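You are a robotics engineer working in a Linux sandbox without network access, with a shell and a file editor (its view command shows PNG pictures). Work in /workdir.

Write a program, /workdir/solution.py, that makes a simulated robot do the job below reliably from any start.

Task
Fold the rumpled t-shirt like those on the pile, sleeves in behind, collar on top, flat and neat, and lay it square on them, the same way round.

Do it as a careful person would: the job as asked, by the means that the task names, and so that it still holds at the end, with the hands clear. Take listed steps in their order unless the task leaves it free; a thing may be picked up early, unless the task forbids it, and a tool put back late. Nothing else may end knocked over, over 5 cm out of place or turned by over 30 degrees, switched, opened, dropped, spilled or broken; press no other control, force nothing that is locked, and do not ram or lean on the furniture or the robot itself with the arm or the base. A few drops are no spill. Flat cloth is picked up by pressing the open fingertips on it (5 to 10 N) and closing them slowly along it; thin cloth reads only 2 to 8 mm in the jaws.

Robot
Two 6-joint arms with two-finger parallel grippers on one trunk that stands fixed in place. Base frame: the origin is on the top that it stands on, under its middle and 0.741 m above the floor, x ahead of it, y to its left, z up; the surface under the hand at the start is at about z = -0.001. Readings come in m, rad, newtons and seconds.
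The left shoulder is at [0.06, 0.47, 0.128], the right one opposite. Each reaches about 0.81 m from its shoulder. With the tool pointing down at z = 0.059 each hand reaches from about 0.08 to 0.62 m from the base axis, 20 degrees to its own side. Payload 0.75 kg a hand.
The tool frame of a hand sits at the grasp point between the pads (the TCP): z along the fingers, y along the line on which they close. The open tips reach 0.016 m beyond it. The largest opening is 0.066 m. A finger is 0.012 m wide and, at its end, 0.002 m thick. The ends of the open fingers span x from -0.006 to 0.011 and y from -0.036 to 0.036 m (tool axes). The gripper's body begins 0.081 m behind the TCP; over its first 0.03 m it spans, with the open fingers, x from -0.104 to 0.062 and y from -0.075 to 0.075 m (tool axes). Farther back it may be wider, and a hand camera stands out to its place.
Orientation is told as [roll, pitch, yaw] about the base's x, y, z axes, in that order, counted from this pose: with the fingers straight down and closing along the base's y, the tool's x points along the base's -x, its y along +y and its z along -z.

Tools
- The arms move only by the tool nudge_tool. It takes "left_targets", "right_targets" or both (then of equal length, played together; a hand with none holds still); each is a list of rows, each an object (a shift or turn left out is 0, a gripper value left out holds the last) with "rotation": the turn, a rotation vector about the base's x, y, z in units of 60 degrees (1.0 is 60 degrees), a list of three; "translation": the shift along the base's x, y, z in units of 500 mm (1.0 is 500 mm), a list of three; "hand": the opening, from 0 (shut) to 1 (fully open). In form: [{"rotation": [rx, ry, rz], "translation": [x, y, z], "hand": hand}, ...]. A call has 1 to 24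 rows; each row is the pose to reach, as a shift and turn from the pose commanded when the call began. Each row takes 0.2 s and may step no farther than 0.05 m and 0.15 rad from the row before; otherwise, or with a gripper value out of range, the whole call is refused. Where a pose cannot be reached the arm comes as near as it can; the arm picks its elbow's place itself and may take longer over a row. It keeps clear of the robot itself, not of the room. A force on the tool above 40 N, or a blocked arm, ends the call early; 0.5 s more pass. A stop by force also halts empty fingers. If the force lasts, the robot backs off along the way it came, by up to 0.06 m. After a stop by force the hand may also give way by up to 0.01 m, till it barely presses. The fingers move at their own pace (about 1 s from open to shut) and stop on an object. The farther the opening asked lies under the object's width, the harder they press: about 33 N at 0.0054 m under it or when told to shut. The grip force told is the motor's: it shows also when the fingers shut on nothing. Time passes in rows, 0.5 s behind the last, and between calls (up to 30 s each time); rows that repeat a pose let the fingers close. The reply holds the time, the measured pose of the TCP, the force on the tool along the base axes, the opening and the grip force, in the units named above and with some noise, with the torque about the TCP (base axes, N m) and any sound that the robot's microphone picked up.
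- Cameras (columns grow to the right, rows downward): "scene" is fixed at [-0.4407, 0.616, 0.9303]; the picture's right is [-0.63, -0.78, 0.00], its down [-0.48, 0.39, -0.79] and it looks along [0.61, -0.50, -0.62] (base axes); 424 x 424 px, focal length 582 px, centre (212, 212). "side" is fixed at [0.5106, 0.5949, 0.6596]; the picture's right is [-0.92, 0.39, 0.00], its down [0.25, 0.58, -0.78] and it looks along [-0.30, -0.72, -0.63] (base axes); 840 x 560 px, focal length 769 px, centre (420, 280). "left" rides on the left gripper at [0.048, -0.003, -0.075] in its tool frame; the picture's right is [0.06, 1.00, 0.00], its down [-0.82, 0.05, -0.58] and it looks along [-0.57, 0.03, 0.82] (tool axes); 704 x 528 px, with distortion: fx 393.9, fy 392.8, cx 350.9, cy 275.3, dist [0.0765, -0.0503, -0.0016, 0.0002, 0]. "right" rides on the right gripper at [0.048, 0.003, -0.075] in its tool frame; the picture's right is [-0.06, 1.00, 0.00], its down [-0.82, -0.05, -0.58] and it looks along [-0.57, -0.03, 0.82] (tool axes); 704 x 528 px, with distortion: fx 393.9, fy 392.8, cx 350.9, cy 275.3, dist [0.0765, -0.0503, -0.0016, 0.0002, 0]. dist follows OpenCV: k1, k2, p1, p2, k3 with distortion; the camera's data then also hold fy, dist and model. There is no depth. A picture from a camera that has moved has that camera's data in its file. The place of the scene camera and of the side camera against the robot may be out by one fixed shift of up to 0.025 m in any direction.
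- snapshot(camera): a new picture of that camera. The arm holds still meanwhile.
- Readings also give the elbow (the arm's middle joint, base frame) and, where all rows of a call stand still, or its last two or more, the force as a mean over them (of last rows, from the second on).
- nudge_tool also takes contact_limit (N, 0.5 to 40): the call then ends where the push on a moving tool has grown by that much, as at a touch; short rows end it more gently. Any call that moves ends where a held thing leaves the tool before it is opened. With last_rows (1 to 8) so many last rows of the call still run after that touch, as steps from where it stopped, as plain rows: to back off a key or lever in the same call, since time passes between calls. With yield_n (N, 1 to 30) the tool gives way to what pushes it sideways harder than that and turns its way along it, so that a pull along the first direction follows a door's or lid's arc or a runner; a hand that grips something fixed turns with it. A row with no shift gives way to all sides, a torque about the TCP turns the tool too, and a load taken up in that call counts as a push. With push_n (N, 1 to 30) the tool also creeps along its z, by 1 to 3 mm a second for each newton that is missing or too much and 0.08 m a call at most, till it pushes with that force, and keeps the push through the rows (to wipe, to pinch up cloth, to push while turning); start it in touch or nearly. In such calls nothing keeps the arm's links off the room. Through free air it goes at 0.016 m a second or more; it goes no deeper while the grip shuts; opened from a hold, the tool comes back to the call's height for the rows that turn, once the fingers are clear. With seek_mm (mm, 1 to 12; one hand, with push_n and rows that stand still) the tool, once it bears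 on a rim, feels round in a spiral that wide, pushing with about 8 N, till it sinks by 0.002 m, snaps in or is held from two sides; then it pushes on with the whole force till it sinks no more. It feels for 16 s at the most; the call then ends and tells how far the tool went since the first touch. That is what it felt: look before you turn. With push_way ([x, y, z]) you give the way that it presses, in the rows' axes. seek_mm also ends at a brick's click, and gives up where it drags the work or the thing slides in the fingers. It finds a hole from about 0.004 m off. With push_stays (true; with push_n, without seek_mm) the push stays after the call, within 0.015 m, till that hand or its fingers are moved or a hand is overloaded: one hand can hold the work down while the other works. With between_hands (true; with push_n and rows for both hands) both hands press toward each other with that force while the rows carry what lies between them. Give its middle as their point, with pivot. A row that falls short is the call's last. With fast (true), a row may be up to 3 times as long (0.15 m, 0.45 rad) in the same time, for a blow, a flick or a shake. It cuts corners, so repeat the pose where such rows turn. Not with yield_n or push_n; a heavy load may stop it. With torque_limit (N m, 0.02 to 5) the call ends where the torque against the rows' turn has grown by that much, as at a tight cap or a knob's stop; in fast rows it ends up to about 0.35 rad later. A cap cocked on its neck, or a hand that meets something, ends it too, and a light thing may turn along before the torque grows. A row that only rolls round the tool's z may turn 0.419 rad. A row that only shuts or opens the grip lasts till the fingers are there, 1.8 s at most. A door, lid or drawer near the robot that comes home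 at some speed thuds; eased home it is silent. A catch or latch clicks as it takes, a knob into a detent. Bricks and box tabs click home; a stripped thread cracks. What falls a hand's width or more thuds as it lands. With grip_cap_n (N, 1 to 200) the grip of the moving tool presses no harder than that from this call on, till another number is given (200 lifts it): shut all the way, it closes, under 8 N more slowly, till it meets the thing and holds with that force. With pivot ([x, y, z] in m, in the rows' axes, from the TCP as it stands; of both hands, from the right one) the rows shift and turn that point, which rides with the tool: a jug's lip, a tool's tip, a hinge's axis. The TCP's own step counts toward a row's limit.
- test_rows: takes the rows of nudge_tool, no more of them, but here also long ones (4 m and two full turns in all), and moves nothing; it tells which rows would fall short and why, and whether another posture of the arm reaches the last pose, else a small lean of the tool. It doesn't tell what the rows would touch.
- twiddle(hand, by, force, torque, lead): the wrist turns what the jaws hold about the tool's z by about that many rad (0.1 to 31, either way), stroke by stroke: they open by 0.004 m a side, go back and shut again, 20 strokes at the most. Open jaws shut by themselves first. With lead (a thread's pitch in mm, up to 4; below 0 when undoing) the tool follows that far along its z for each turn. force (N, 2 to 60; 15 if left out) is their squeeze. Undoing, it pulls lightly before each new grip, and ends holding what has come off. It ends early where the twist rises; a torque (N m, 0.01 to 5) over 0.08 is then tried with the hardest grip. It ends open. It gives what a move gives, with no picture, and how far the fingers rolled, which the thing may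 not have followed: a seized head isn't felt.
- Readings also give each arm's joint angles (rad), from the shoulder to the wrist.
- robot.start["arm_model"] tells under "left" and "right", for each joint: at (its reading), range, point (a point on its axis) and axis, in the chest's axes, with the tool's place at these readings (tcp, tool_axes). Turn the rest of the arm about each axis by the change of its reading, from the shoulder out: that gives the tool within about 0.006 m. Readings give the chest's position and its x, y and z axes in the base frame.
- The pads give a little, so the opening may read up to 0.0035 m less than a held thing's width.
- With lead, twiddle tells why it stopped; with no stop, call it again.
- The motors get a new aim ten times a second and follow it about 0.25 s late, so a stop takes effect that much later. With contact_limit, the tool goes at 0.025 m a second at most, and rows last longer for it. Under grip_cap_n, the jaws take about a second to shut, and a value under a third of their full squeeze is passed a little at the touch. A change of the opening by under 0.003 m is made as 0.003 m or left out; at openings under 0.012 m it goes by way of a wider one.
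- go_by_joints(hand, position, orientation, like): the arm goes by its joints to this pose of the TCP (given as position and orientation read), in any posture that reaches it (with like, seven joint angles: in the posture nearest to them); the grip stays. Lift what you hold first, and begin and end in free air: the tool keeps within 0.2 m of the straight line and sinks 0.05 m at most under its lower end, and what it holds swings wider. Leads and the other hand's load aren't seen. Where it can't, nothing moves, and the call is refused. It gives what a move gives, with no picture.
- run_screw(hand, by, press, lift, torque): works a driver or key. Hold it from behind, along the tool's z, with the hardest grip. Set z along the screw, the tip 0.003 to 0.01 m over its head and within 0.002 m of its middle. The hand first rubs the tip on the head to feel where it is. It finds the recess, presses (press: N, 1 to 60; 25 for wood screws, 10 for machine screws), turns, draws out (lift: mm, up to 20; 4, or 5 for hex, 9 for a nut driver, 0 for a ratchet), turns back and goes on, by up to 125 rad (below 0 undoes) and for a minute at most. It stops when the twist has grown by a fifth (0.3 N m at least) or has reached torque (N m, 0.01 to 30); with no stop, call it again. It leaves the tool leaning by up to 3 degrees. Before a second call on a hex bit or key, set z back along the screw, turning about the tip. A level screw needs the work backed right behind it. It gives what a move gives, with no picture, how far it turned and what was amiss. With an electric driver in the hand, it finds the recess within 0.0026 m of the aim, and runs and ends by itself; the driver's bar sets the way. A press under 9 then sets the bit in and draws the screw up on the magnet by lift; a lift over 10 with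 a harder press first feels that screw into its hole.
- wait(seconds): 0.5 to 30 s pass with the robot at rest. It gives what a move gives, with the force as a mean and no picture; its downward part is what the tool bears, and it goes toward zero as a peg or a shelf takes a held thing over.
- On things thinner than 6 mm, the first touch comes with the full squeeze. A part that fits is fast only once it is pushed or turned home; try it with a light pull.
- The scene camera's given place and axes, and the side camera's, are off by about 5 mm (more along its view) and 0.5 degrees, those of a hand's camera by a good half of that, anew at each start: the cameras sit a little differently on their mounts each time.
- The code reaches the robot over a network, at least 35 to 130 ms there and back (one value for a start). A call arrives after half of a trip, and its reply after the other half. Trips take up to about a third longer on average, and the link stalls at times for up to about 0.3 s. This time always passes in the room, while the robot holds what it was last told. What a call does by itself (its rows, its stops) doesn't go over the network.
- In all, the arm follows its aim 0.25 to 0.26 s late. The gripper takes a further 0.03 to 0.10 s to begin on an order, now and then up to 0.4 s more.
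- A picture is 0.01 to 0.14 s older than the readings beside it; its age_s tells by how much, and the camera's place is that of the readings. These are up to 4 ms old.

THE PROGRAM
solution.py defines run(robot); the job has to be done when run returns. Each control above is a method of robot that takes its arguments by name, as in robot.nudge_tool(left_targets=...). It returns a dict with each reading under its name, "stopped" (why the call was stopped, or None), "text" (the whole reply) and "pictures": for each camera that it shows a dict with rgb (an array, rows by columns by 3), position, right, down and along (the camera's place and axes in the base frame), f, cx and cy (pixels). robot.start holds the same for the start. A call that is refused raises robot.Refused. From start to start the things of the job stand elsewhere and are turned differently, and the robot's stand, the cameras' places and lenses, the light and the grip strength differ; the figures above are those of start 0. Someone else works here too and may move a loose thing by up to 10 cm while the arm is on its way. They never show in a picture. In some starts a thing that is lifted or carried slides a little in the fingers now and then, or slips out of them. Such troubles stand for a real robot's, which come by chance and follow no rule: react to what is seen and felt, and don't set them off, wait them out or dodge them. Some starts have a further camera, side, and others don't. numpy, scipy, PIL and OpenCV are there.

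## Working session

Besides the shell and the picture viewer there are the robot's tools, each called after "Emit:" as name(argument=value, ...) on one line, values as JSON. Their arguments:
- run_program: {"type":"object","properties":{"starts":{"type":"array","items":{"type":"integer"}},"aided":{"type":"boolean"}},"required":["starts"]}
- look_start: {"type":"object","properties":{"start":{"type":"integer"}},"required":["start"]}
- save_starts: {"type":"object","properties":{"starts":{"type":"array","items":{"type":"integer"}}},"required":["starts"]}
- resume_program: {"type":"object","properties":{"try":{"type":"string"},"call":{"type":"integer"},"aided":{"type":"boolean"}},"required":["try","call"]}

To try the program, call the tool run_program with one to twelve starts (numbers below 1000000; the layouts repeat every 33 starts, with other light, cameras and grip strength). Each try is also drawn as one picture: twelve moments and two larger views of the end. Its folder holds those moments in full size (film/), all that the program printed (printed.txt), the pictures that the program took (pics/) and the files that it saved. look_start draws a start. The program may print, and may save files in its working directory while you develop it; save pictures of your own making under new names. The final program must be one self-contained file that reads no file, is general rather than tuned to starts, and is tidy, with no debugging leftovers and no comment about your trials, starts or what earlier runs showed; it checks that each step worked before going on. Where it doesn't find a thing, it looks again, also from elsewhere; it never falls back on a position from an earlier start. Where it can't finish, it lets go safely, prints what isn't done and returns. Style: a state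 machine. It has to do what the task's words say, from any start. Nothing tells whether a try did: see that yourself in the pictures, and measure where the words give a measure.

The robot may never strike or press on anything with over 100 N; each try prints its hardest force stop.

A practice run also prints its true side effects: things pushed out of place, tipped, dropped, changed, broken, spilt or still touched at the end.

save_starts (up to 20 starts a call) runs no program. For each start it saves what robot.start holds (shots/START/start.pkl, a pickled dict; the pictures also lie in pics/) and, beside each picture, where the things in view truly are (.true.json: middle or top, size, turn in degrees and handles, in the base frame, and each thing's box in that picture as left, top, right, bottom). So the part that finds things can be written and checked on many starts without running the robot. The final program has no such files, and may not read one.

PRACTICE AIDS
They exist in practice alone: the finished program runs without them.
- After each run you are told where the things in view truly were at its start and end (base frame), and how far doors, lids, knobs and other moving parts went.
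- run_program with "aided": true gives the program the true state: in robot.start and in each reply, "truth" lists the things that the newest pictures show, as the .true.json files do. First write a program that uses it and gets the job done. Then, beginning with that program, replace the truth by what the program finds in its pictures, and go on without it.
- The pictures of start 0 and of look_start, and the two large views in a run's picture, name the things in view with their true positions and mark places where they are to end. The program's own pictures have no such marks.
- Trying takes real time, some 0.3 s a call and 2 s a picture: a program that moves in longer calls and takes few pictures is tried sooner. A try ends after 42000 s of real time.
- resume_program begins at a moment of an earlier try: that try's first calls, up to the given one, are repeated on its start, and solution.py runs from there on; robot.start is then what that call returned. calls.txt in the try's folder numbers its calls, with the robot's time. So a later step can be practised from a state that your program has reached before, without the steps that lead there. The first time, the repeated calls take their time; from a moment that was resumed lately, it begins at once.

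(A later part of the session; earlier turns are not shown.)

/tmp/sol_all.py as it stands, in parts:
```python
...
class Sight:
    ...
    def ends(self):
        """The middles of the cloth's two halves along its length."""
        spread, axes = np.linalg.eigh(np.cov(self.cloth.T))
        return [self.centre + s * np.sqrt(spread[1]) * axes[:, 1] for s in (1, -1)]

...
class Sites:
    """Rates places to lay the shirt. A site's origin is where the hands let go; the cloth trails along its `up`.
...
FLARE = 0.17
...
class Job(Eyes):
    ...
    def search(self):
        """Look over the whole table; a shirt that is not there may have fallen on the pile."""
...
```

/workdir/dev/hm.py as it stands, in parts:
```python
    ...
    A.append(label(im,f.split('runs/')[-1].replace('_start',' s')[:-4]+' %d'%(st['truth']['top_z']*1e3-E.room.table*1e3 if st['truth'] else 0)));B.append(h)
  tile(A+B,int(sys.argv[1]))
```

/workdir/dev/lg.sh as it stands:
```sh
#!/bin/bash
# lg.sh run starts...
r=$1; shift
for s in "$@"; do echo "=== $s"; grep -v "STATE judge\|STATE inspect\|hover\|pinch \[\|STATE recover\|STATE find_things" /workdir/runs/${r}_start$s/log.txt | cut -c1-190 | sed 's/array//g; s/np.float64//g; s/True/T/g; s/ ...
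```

Emit:
run_program(starts=[35,40,62,43,46,9,11,14,16,22,24,27], aided=true)

```text
start 35: the program ran to its end; ended at 1681 s after 825 calls; force stops 0; side effects: none; picture: runs/073_start35/film.png
truly, at the start (base frame, m): red t-shirt middle [0.007, -0.163, 0.013], its own corners (two of the hem, then the upper outer ends) [[0.062, -0.164, -0.006], [0.0, -0.166, -0.007], [0.004, -0.093, -0.008], [-0.004, -0.286, -0.007]], the middle of its top edge [-0.05, -0.175, -0.007], 22% lying open; cleaner bottle middle [0.452, 0.783, 0.038], turned 75.0 degrees; suede brush middle [0.382, 0.833, 0.008], turned 165.0 degrees
truly, at the end (base frame, m): red t-shirt middle [0.036, -0.157, -0.001], its own corners (two of the hem, then the upper outer ends) [[0.249, 0.004, 0.011], [0.089, -0.187, -0.007], [-0.222, -0.099, -0.005], [0.179, -0.321, -0.008]], the middle of its top edge [-0.073, -0.276, -0.007], 65% lying open; folded red t-shirt middle [0.161, 0.146, 0.023], turned 62.0 degrees; folded red t-shirt middle [0.152, 0.149, 0.001], turned 60.0 degrees
Not done: the t-shirt does not lie neatly folded on the pile.

start 40: the program ran to its end; ended at 532 s after 320 calls; force stops 0; side effects: none; picture: runs/073_start40/film.png
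truly, at the start (base frame, m): red t-shirt middle [0.144, -0.255, 0.02], its own corners (two of the hem, then the upper outer ends) [[0.188, -0.221, 0.001], [0.142, -0.262, 0.0], [0.098, -0.202, -0.001], [0.213, -0.357, 0.0]], the middle of its top edge [0.108, -0.3, 0.0], 22% lying open; folded red t-shirt middle [0.202, 0.177, 0.029], turned 69.0 degrees
truly, at the end (base frame, m): red t-shirt middle [0.213, 0.175, 0.056], its own corners (two of the hem, then the upper outer ends) [[0.125, 0.173, 0.041], [0.16, 0.256, 0.06], [0.212, 0.236, 0.042], [0.192, 0.117, 0.043]], the middle of its top edge [0.109, 0.232, 0.048], 27% lying open; folded red t-shirt middle [0.202, 0.177, 0.029], turned 69.0 degrees; folded red t-shirt middle [0.193, 0.172, 0.008], turned 66.0 degrees
The t-shirt lies folded on the pile.

start 62: the program ran to its end; ended at 430 s after 246 calls; force stops 0; side effects: none; picture: runs/073_start62/film.png
truly, at the start (base frame, m): red t-shirt middle [0.089, -0.139, 0.016], its own corners (two of the hem, then the upper outer ends) [[0.144, -0.133, -0.003], [0.083, -0.143, -0.004], [0.077, -0.07, -0.004], [0.095, -0.262, -0.004]], the middle of its top edge [0.035, -0.158, -0.004], 22% lying open; folded red t-shirt middle [0.186, 0.196, 0.026], turned 62.0 degrees; folded red t-shirt middle [0.176, 0.194, 0.005], turned 59.0 degrees
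truly, at the end (base frame, m): red t-shirt middle [0.193, 0.188, 0.051], its own corners (two of the hem, then the upper outer ends) [[0.082, 0.184, 0.043], [0.145, 0.269, 0.05], [0.194, 0.22, 0.037], [0.164, 0.146, 0.04]], the middle of its top edge [0.086, 0.232, 0.038], 28% lying open; folded red t-shirt middle [0.186, 0.196, 0.026], turned 62.0 degrees; folded red t-shirt middle [0.176, 0.194, 0.005], turned 59.0 degrees
The t-shirt lies folded on the pile.

start 43: the program ran to its end; ended at 1422 s after 767 calls; force stops 0; side effects: none; picture: runs/073_start43/film.png
truly, at the start (base frame, m): red t-shirt middle [0.188, 0.238, 0.02], its own corners (two of the hem, then the upper outer ends) [[0.138, 0.214, 0.001], [0.192, 0.244, 0.0], [0.222, 0.177, -0.001], [0.142, 0.352, 0.0]], the middle of its top edge [0.233, 0.274, 0.0], 22% lying open; folded red t-shirt middle [0.206, -0.17, 0.029], turned -62.0 degrees; folded red t-shirt middle [0.211, -0.165, 0.008], turned -64.0 degrees
truly, at the end (base frame, m): red t-shirt middle [0.336, 0.152, 0.009], its own corners (two of the hem, then the upper outer ends) [[0.283, 0.295, 0.0], [0.283, 0.354, 0.0], [0.153, 0.125, 0.0], [0.432, 0.001, -0.001]], the middle of its top edge [0.352, -0.023, 0.006], 64% lying open; folded red t-shirt middle [0.206, -0.17, 0.029], turned -62.0 degrees; folded red t-shirt middle [0.211, -0.165, 0.008], turned -64.0 degrees
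Not done: the t-shirt does not lie neatly folded on the pile.

start 46: the program ran to its end; ended at 428 s after 241 calls; force stops 0; side effects: none; picture: runs/073_start46/film.png
truly, at the start (base frame, m): red t-shirt middle [0.165, -0.119, 0.021], its own corners (two of the hem, then the upper outer ends) [[0.22, -0.125, 0.002], [0.158, -0.122, 0.001], [0.168, -0.049, 0.0], [0.143, -0.24, 0.001]], the middle of its top edge [0.107, -0.125, 0.001], 22% lying open; folded red t-shirt middle [0.133, 0.17, 0.031], turned 99.0 degrees; folded red t-shirt middle [0.122, 0.16, 0.009], turned 97.0 degrees; cleaner bottle middle [0.487, 0.878, 0.046], turned 82.0 degrees
truly, at the end (base frame, m): red t-shirt middle [0.142, 0.172, 0.054], its own corners (two of the hem, then the upper outer ends) [[0.05, 0.125, 0.042], [0.044, 0.225, 0.049], [0.136, 0.212, 0.044], [0.136, 0.153, 0.047]], the middle of its top edge [0.033, 0.17, 0.049], 28% lying open; folded red t-shirt middle [0.134, 0.175, 0.031], turned 98.0 degrees; folded red t-shirt middle [0.123, 0.163, 0.009], turned 96.0 degrees
The t-shirt lies folded on the pile.

start 9: the program ran to its end; ended at 1559 s after 784 calls; force stops 0; side effects: none; picture: runs/073_start9/film.png
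truly, at the start (base frame, m): red t-shirt middle [0.259, 0.078, 0.018], its own corners (two of the hem, then the upper outer ends) [[0.206, 0.06, 0.0], [0.263, 0.083, -0.002], [0.284, 0.012, -0.002], [0.227, 0.197, -0.002]], the middle of its top edge [0.308, 0.107, -0.002], 22% lying open; folded red t-shirt middle [0.279, -0.26, 0.028], turned -80.0 degrees; folded red t-shirt middle [0.29, -0.248, 0.007], turned -83.0 degrees
truly, at the end (base frame, m): red t-shirt middle [0.268, -0.267, 0.052], its own corners (two of the hem, then the upper outer ends) [[0.363, -0.232, 0.043], [0.358, -0.275, 0.039], [0.308, -0.325, 0.039], [0.285, -0.29, 0.051]], the middle of its top edge [0.381, -0.242, 0.055], 27% lying open; folded red t-shirt middle [0.281, -0.259, 0.028], turned -76.0 degrees; folded red t-shirt middle [0.29, -0.248, 0.007], turned -83.0 degrees
The t-shirt lies folded on the pile.

start 11: the program ran to its end; ended at 411 s after 226 calls; force stops 0; side effects: none; picture: runs/073_start11/film.png
truly, at the start (base frame, m): red t-shirt middle [0.247, -0.237, 0.014], its own corners (two of the hem, then the upper outer ends) [[0.299, -0.219, -0.005], [0.242, -0.243, -0.006], [0.22, -0.172, -0.007], [0.278, -0.356, -0.006]], the middle of its top edge [0.197, -0.267, -0.006], 22% lying open; folded red t-shirt middle [0.232, 0.229, 0.023], turned 82.0 degrees; folded red t-shirt middle [0.222, 0.23, 0.002], turned 80.0 degrees; cleaner bottle middle [0.464, 0.864, 0.039], turned 86.0 degrees
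truly, at the end (base frame, m): red t-shirt middle [0.238, 0.217, 0.047], its own corners (two of the hem, then the upper outer ends) [[0.142, 0.171, 0.04], [0.159, 0.271, 0.045], [0.255, 0.3, 0.042], [0.257, 0.158, 0.035]], the middle of its top edge [0.118, 0.209, 0.037], 29% lying open; folded red t-shirt middle [0.232, 0.229, 0.023], turned 82.0 degrees; folded red t-shirt middle [0.222, 0.23, 0.002], turned 80.0 degrees
The t-shirt lies folded on the pile.

start 14: the program ran to its end; ended at 460 s after 230 calls; force stops 0; side effects: none; picture: runs/073_start14/film.png
truly, at the start (base frame, m): red t-shirt middle [0.291, -0.051, 0.013], its own corners (two of the hem, then the upper outer ends) [[0.346, -0.053, -0.006], [0.284, -0.054, -0.007], [0.29, 0.019, -0.008], [0.276, -0.173, -0.007]], the middle of its top edge [0.234, -0.06, -0.007], 22% lying open; folded red t-shirt middle [0.248, 0.25, 0.022], turned 69.0 degrees; folded red t-shirt middle [0.238, 0.249, 0.001], turned 66.0 degrees
truly, at the end (base frame, m): red t-shirt middle [0.251, 0.237, 0.046], its own corners (two of the hem, then the upper outer ends) [[0.142, 0.213, 0.038], [0.179, 0.319, 0.044], [0.248, 0.313, 0.033], [0.241, 0.235, 0.035]], the middle of its top edge [0.143, 0.268, 0.039], 28% lying open; folded red t-shirt middle [0.248, 0.25, 0.022], turned 69.0 degrees; folded red t-shirt middle [0.238, 0.249, 0.001], turned 66.0 degrees
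The t-shirt lies folded on the pile.

start 16: the program ran to its end; ended at 461 s after 254 calls; force stops 0; side effects: none; picture: runs/073_start16/film.png
truly, at the start (base frame, m): red t-shirt middle [0.26, -0.056, 0.012], its own corners (two of the hem, then the upper outer ends) [[0.31, -0.032, -0.007], [0.256, -0.062, -0.008], [0.226, 0.005, -0.008], [0.306, -0.171, -0.008]], the middle of its top edge [0.214, -0.092, -0.008], 22% lying open; folded red t-shirt middle [0.183, 0.23, 0.022], turned 92.0 degrees; folded red t-shirt middle [0.173, 0.225, 0.001], turned 89.0 degrees
truly, at the end (base frame, m): red t-shirt middle [0.185, 0.226, 0.046], its own corners (two of the hem, then the upper outer ends) [[0.095, 0.176, 0.044], [0.093, 0.281, 0.04], [0.188, 0.276, 0.035], [0.216, 0.203, 0.033]], the middle of its top edge [0.071, 0.212, 0.037], 29% lying open; folded red t-shirt middle [0.183, 0.23, 0.022], turned 92.0 degrees; folded red t-shirt middle [0.173, 0.225, 0.001], turned 89.0 degrees
The t-shirt lies folded on the pile.

start 22: the program ran to its end; ended at 489 s after 283 calls; force stops 0; side effects: none; picture: runs/073_start22/film.png
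truly, at the start (base frame, m): red t-shirt middle [0.241, 0.08, 0.016], its own corners (two of the hem, then the upper outer ends) [[0.205, 0.038, -0.003], [0.242, 0.087, -0.005], [0.296, 0.038, -0.005], [0.152, 0.166, -0.005]], the middle of its top edge [0.267, 0.132, -0.004], 22% lying open; folded red t-shirt middle [0.131, -0.26, 0.025], turned -108.0 degrees; folded red t-shirt middle [0.14, -0.257, 0.004], turned -110.0 degrees
truly, at the end (base frame, m): red t-shirt middle [0.118, -0.262, 0.049], its own corners (two of the hem, then the upper outer ends) [[0.223, -0.234, 0.042], [0.177, -0.352, 0.049], [0.111, -0.342, 0.036], [0.157, -0.205, 0.037]], the middle of its top edge [0.228, -0.307, 0.037], 29% lying open; folded red t-shirt middle [0.131, -0.26, 0.025], turned -108.0 degrees; folded red t-shirt middle [0.14, -0.257, 0.004], turned -110.0 degrees
The t-shirt lies folded on the pile.

start 24: the program ran to its end; ended at 484 s after 233 calls; force stops 0; side effects: none; picture: runs/073_start24/film.png
truly, at the start (base frame, m): red t-shirt middle [0.171, 0.014, 0.012], its own corners (two of the hem, then the upper outer ends) [[0.22, 0.04, -0.007], [0.167, 0.008, -0.008], [0.135, 0.074, -0.009], [0.22, -0.099, -0.008]], the middle of its top edge [0.127, -0.023, -0.008], 22% lying open; folded red t-shirt middle [0.096, 0.253, 0.022], turned 91.0 degrees; folded red t-shirt middle [0.084, 0.246, 0.0], turned 89.0 degrees
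truly, at the end (base frame, m): red t-shirt middle [0.103, 0.255, 0.046], its own corners (two of the hem, then the upper outer ends) [[0.0, 0.203, 0.044], [0.023, 0.305, 0.054], [0.111, 0.285, 0.038], [0.068, 0.268, 0.05]], the middle of its top edge [-0.012, 0.266, 0.037], 27% lying open; folded red t-shirt middle [0.096, 0.253, 0.022], turned 91.0 degrees; folded red t-shirt middle [0.084, 0.246, 0.0], turned 89.0 degrees
The t-shirt lies folded on the pile.

start 27: the program ran to its end; ended at 1412 s after 759 calls; force stops 0; side effects: none; picture: runs/073_start27/film.png
truly, at the start (base frame, m): red t-shirt middle [0.204, 0.09, 0.012], its own corners (two of the hem, then the upper outer ends) [[0.152, 0.071, -0.006], [0.208, 0.096, -0.008], [0.232, 0.026, -0.008], [0.167, 0.208, -0.008]], the middle of its top edge [0.252, 0.122, -0.008], 22% lying open; folded red t-shirt middle [0.201, -0.237, 0.022], turned -112.0 degrees; folded red t-shirt middle [0.211, -0.242, 0.001], turned -114.0 degrees
truly, at the end (base frame, m): red t-shirt middle [0.423, 0.092, -0.004], its own corners (two of the hem, then the upper outer ends) [[0.234, 0.269, -0.008], [0.197, -0.04, 0.0], [0.477, -0.155, 0.008], [0.571, 0.318, 0.007]], the middle of its top edge [0.445, 0.096, -0.003], 76% lying open; folded red t-shirt middle [0.202, -0.237, 0.022], turned -112.0 degrees; folded red t-shirt middle [0.211, -0.242, 0.001], turned -114.0 degrees
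Not done: the t-shirt does not lie neatly folded on the pile.
```

```bash
cd /workdir/dev
./lg.sh 073 9 27 43 35 | sed -E 's/pinch [0-9] \[[^]]*\]//g; s/^M([0-9]+) c[0-9]+\]/\1/; s/match -?[0-9]+/m/; s/  +/ /g' | cut -c1-170
```

```text
=== 9

1 m 10 .0 .004 F [FFFF] hang .9 
2 m 11 .01 .015 T [TTFF] spread .43 
3 m 139 .18 .026 T [TFTF] spread .47 
4 m 46 .03 .0 F [TTFT] spread .36 
5 m 59 .0 .009 F [FTFT] hang 1.12 
6 m 22 .0 .008 F [TTFF] hang_by_lowest 1.28 
7 m 45 .0 .0 T [FFFF] spread .44 
8 m 53 .0 .004 T [FFFT] spread .45 
9 m 22 .0 .003 F [FFTF] spread .53 
10 m 17 .0 .004 F [TFTF] hang 1.18 
11 m 3 .0 .0 T [FFFF] hang_by_lowest 1.22 
12 m 9 .0 .001 T [FFFF] spread .5 
13 m 149 .0 .001 T [TFTF] spread .51 
14 m 38 .0 .009 F [TTTF] spread .41 
15 m 21 .08 .009 F [FTFT] hang 1.52 
16 m 30 .01 .0 T [TFFF] hang_by_lowest 1.09 
17 m 19 .09 .001 T [TFTF] spread .39 
18 m 48 .0 .011 F [TTTF] spread .4 
19 m 3 .0 .006 F [FTFT] spread .46 
20 m 12 .0 .019 F [FTFT] hang 1.26 
21 m 5 .06 .008 F [FTFT] hang_by_lowest 1.2 TROUBLE a pinch caught no cloth 
22 m 3 .05 .005 F [FTFT] hang_by_lowest 1.57 
23 m 15 .04 .005 F [FTFF] spread .42 
24 m 48 .0 .014 F [TTFT] spread .38 
25 m 111 .26 .0 F [TTTT] halve .72 
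26 half [.323 .222 .219] [.217 .116] [-0.189 .105] tug .02 
27 half [.325 .218 .216] [.223 .108] [-0.244 .107] tug .05 
28 half [.325 .22 .215] [.245 .116] [-0.247 .105] fold_side .05 
29 sides [.234 .216] [.119 .182 .202 .158 .122] [.118 .121 .119 .116 .113] fold_side .26 
30 sides [.167 .213] [.085 .083 .081 .077 .074] [.085 .088 .087 .084 .081] stack .85 check_pile stack 28.0 31.0 [2. 3.] [ 99. 116.] [ 93. 108.] [193. 224.] None 
31 
=== 27

1 m 10 .0 .001 F [FFFF] hang .76 
2 m 7 .01 .004 F [TTFF] spread .54 
3 m 65 .0 .002 F [TTTF] spread .6 
4 m 66 .23 .004 F [TTFT] straighten .61 
5 m 87 .26 .001 F [TTTT] halve 1.18 
6 half [.321 .224 .225] [.198 .134] [-0.197 .129] tug .13 
7 half [.323 .221 .223] [.202 .134] [-0.219 .135] tug .04 
8 half [.325 .222 .223] [.201 .132] [-0.224 .135] tug .12 
9 half [.324 .222 .223] [.197 .123] [-0.223 .134] tug .04 
10 half [.324 .223 .223] [.195 .13 ] [-0.223 .137] relay 1.1 
11 half [.325 .229 .227] [.201 .137] [-0.197 .12 ] tug .09 
12 half [.324 .228 .227] [.203 .132] [-0.241 .134] tug .05 
13 half [.324 .228 .226] [.202 .132] [-0.246 .126] tug .13 
14 half [.324 .227 .227] [.205 .13 ] [-0.246 .126] tug .04 
15 half [.324 .228 .227] [.203 .134] [-0.241 .121] fold_side .07 
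16 sides [.238 .228] [.12 .12 .117 .112 .106] [.121 .174 .2 .181 .134] fold_side .04 
17 sides [.163 .226] [.082 .083 .081 .077 .072] [.083 .082 .08 .076 .073] stack 2.5 check_pile stack 24.0 32.0 [-6. 7.] [103. 120.] [113. 111.] [216. 230.] it has not the
18 unstack 1.3 
19 m 1 .0 .0 F [FFFF] hang_by_lowest 1.78 
20 m 40 .0 .003 F [TFFF] spread 1.66 
21 m 31 .02 .001 T [FTFT] spread .49 
22 m 38 .0 .003 F [TTFT] spread .52 
23 m 42 .22 .0 F [TTTF] straighten .43 
24 m 48 .22 .0 F [TTFT] hang 3.36 
25 m 29 .0 .002 T [TTFT] hang_by_lowest 1.27 
26 m 14 .0 .01 F [TTFF] spread 1.73 TROUBLE the shirt has been moved 
27 m 9 .0 .011 F [TTFF] spread 1.73 
28 m 18 .07 .037 F [FTFT] spread .66 
29 m 90 .26 .001 F [TTTT] turn_over 2.52 
30 m 5 .0 .012 F [FFFF] spread 2.22 
31 m 91 .02 .004 F [TTTF] spread .32 
=== 43

1 m 7 .0 .005 F [FFFF] hang 1.79 TROUBLE a pinch caught no cloth 
2 m 1 .0 .009 F [FFFF] hang 2.41 
3 m 13 .0 .0 T [FTFF] spread hang 1.11 
4 m 45 .02 .0 T [TTFF] hang_by_lowest 1.09 
5 m 49 .0 .023 T [TTFF] spread .99 
6 m 337 .26 .004 T [TTTT] halve 1.29 
7 half [.324 .218 .223] [.199 .105] [-0.206 .094] tug .01 
8 half [.318 .222 .224] [.216 .095] [-0.25 .11] tug .05 
9 half [.326 .227 .221] [.242 .119] [-0.253 .105] fold_side .04 
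10 sides [.249 .225] [.126 .124 .122 .117 .112] [.168 .199 .214 .164 .121] fold_side .03 
11 sides [.159 .222] [.081 .083 .081 .076 .071] [.081 .083 .083 .081 .077] stack 1.12 check_pile stack 32.0 34.0 [18. 8.] [111. 112.] [102. 109.] [213. 221.] it has not t
12 unstack 1.44 
13 m 1 .01 .022 T [TFFF] hang_by_lowest 1.47 
14 m 15 .0 .006 T [FFFF] spread 2.12 
15 m 27 .0 .014 T [TFFF] spread 1.34 
16 m 18 .0 .003 F [FTFT] spread 1.26 TROUBLE a pinch caught no cloth 
17 m 26 .0 .0 F [FTFT] spread 1.73 
18 m 4 .0 .0 F [TFFT] hang 1.02 
19 m 9 .0 .0 T [TTFF] hang_by_lowest 1.1 
20 m 25 .0 .015 F [TTFF] spread 1.45 
21 m 79 .02 .002 F [TTFT] spread .74 
22 m 99 .22 .005 T [TTTT] halve 1.28 
23 half [.32 .211 .213] [.223 .13 ] [-0.215 .127] tug .01 
24 half [.322 .215 .211] [.238 .115] [-0.24 .115] fold_side .05 
25 sides [.234 .222] [.118 .119 .116 .11 .106] [.122 .17 .196 .155 .118] fold_side .03 
26 sides [.177 .219] [.09 .092 .089 .084 .081] [.09 .091 .089 .084 .081] stack 1.03 check_pile stack 36.0 30.0 [-2. -0.] [111. 117.] [117. 103.] [228. 220.] it has not th
27 unstack 1.44 
28 m 11 .0 .017 T [FFFT] hang_by_lowest 1.47 
29 m 16 .0 .001 T [TFFF] spread 2.34 
30 m 11 .0 .016 T [FTFF] spread 2.28 TROUBLE a pinch caught no cloth 
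31 m 13 .0 .007 T [FTFF] spread 3.63 
=== 35

1 m 7 .0 .003 F [FFFF] hang 1.16 
2 m 11 .03 .004 T [FTFF] spread 7.34 
3 m 139 .21 .011 T [TTTT] halve 4.53 
4 half [.319 .219 .221] [.223 .106] [-0.179 .111] tug .13 
5 half [.322 .222 .217] [.23 .11] [-0.207 .126] tug .02 
6 half [.323 .221 .215] [.235 .115] [-0.213 .119] tug .13 
7 half [.322 .22 .215] [.234 .113] [-0.212 .127] tug .01 
8 half [.323 .221 .215] [.236 .124] [-0.212 .132] fold_side .06 
9 sides [.237 .22 ] [.12 .119 .114 .109 .106] [.12 .144 .169 .159 .121] fold_side .1 
10 sides [.173 .221] [.088 .088 .084 .079 .076] [.087 .085 .084 .083 .08 ] stack 4.28 TROUBLE a pinch caught no cloth 
11 sides [.179 .221] [.091 .088 .084 .076 .072] [.091 .091 .088 .086 .084] stack inf start_over hang 1.32 TROUBLE a pinch caught no cloth search 
12 m 1 .0 .0 F [TFFF] hang 1.76 
13 m 4 .0 .0 F [TFFF] hang_by_lowest 1.33 
14 m 3 .0 .004 F [TTFF] spread 7.63 
15 m 194 .02 .001 T [TTFT] spread 9.53 TROUBLE the shirt has been moved 
16 m 193 .02 .001 T [TTFT] spread 9.56 
17 m 79 .0 .004 F [FTFT] spread 8.36 
18 m 6 .0 .003 F [FTFT] hang 1.37 
19 m 24 .0 .011 T [FFFF] hang_by_lowest 1.28 
20 m 2 .04 .001 F [TFFF] spread 7.27 
21 m 88 .0 .005 F [TTTF] spread inf inf hang 1.81 
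22 m 13 .0 .01 F [FFTF] hang_by_lowest 1.13 
23 m 2 .04 .003 F [TFFF] spread 8.4 
24 m 46 .0 .017 F [TTFT] spread 8.52 TROUBLE a pinch caught no cloth 
25 m 29 .0 .025 F [TTFT] spread 9.62 TROUBLE the shirt has been moved 
26 m 29 .0 .024 F [TTFT] spread 9.63 TROUBLE a pinch caught no cloth 
27 m 27 .0 .024 F [TTFT] spread 9.4 
28 m 12 .0 .017 F [FTFT] spread 8.11 
29 m 36 .0 .006 F [TTFT] hang 1.33 
30 m 3 .0 .0 F [FFFF] hang_by_lowest 1.27 
31 m 9 .0 .023 F [TTFF] spread 8.29 
```

```bash
cd /workdir/dev; for s in 40 62 46 11 14 16 22 24; do ./lg.sh 073 $s | sed -E 's/pinch [0-9] \[[^]]*\]//g; s/^M([0-9]+) c[0-9]+\]/\1/; s/  +/ /g' | grep -E "===|fold_side|stack|TROUBLE|unsafe" | cut -c1-190; done; python - <<'E'
from hm import *
A=[]
for s,k in ((27,18),(43,12),(43,27),(9,31),(40,0),(62,0),(46,0),(11,0),(14,0),(16,0),(22,0),(24,0)):
    fs=sorted(glob.glob(f'/workdir/runs/073_start{s}/st*.pkl')); A.append(fs[k-1])
open('/tmp/ends.txt','w').write(' '.join(A))
E
sed -i 's/tile(A+B,int(sys.argv\[1\]))/tile(A+B*(sys.argv[1][0]!="+"),int(sys.argv[1]))/' hm.py; python hm.py +6 $(cat /tmp/ends.txt)
```

```text
=== 40
10 half [.324 .224 .225] [.211 .107] [-0.246 .115] fold_side .11 
11 sides [.223 .226] [.113 .111 .108 .104 .102] [.114 .181 .198 .159 .115] fold_side .8 
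12 sides [.169 .226] [.086 .085 .083 .08 .077] [.086 .084 .08 .074 .068] stack .83 check_pile stack 32.0 33.0 [-18. 11.] [ 91. 109.] [100. 114.] [191. 223.] None 
=== 62
6 half [.324 .228 .22 ] [.235 .113] [-0.248 .093] fold_side .28 
7 sides [.235 .225] [.119 .116 .112 .108 .105] [.163 .199 .207 .157 .116] fold_side .4 
8 sides [.163 .223] [.083 .082 .079 .074 .07 ] [.083 .083 .082 .08 .078] stack 1.16 check_pile stack 28.0 34.0 [6. 9.] [ 94. 111.] [ 99. 108.] [193. 219.] None 
=== 46
6 half [.324 .219 .222] [.237 .095] [-0.23 .104] fold_side .12 
7 sides [.238 .219] [.12 .121 .12 .118 .115] [.119 .179 .19 .124 .119] fold_side .05 
8 sides [.158 .216] [.08 .081 .079 .076 .073] [.08 .08 .082 .081 .081] stack 1.92 check_pile stack 32.0 37.0 [4. 3.] [102. 105.] [103. 106.] [205. 211.] None 
=== 11
5 half [.322 .226 .221] [.233 .107] [-0.251 .108] fold_side .24 
6 sides [.248 .222] [.125 .16 .196 .167 .135] [.126 .126 .125 .124 .122] fold_side .79 
7 sides [.164 .223] [.083 .08 .077 .073 .07 ] [.084 .087 .089 .089 .087] stack .58 check_pile stack 32.0 41.0 [9. 6.] [101. 115.] [108. 120.] [209. 235.] None 
=== 14
5 half [.326 .22 .217] [.242 .104] [-0.252 .108] fold_side .34 
6 sides [.241 .217] [.122 .183 .2 .164 .124] [.123 .124 .124 .121 .119] fold_side .62 
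7 sides [.163 .214] [.082 .079 .08 .079 .077] [.085 .087 .088 .087 .084] stack 1.02 check_pile stack 24.0 39.0 [3. 5.] [ 89. 114.] [108. 112.] [197. 226.] None 
=== 16
6 half [.324 .226 .219] [.241 .116] [-0.246 .109] fold_side .18 
7 sides [.235 .221] [.119 .178 .199 .17 .127] [.12 .123 .121 .118 .117] fold_side 1.11 
8 sides [.166 .219] [.084 .082 .082 .078 .075] [.086 .09 .09 .088 .088] stack .87 check_pile stack 28.0 38.0 [8. 7.] [103. 102.] [100. 117.] [204. 220.] None 
=== 22
8 half [.322 .227 .212] [.239 .122] [-0.213 .136] fold_side .19 
9 sides [.235 .225] [.119 .118 .114 .11 .106] [.118 .133 .163 .159 .118] fold_side .05 
10 sides [.169 .221] [.087 .087 .084 .081 .077] [.086 .083 .082 .077 .072] stack 2.31 check_pile stack 28.0 33.0 [-12. 7.] [108. 109.] [103. 107.] [210. 216.] None 
=== 24
5 half [.324 .224 .221] [.241 .11 ] [-0.25 .107] fold_side .35 
6 sides [.242 .222] [.122 .175 .199 .171 .125] [.124 .124 .124 .122 .12 ] fold_side .7 
7 sides [.158 .22 ] [.08 .08 .077 .074 .07 ] [.082 .084 .083 .082 .08 ] stack 2.22 check_pile stack 36.0 40.0 [-10. 12.] [ 91. 113.] [ 90. 114.] [181. 227.] None 
```

View /workdir/pics/m.png

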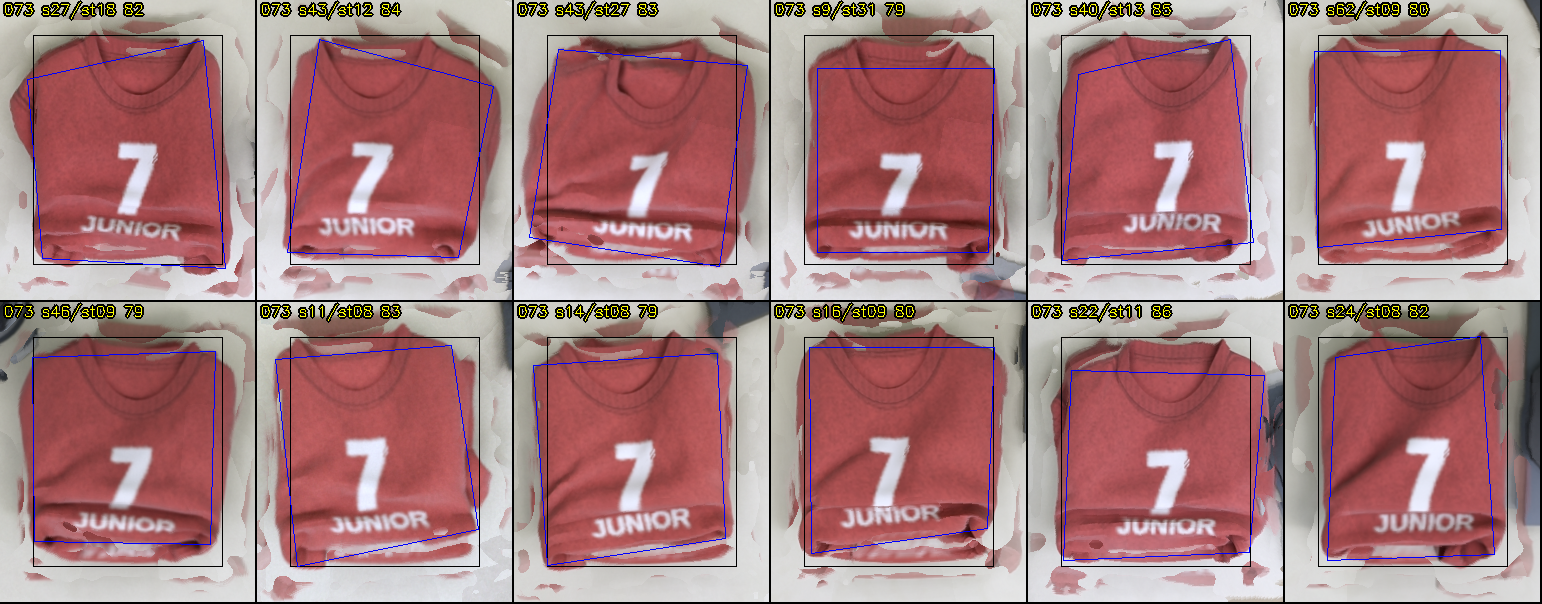

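```bash
cd /workdir && wc -l src/*.py && ls runs | tail -15
```

```text
   259 src/a_base.py
   303 src/b_vision.py
   150 src/c_motion.py
   221 src/d_hands.py
    92 src/dev.py
   127 src/e_look.py
   248 src/f_shirt.py
   159 src/g_place.py
   131 src/h_tracks.py
   384 src/i_job.py
  2074 total
071_start5
071_start7
072_start2
073_start11
073_start14
073_start16
073_start22
073_start24
073_start27
073_start35
073_start40
073_start43
073_start46
073_start62
073_start9
```

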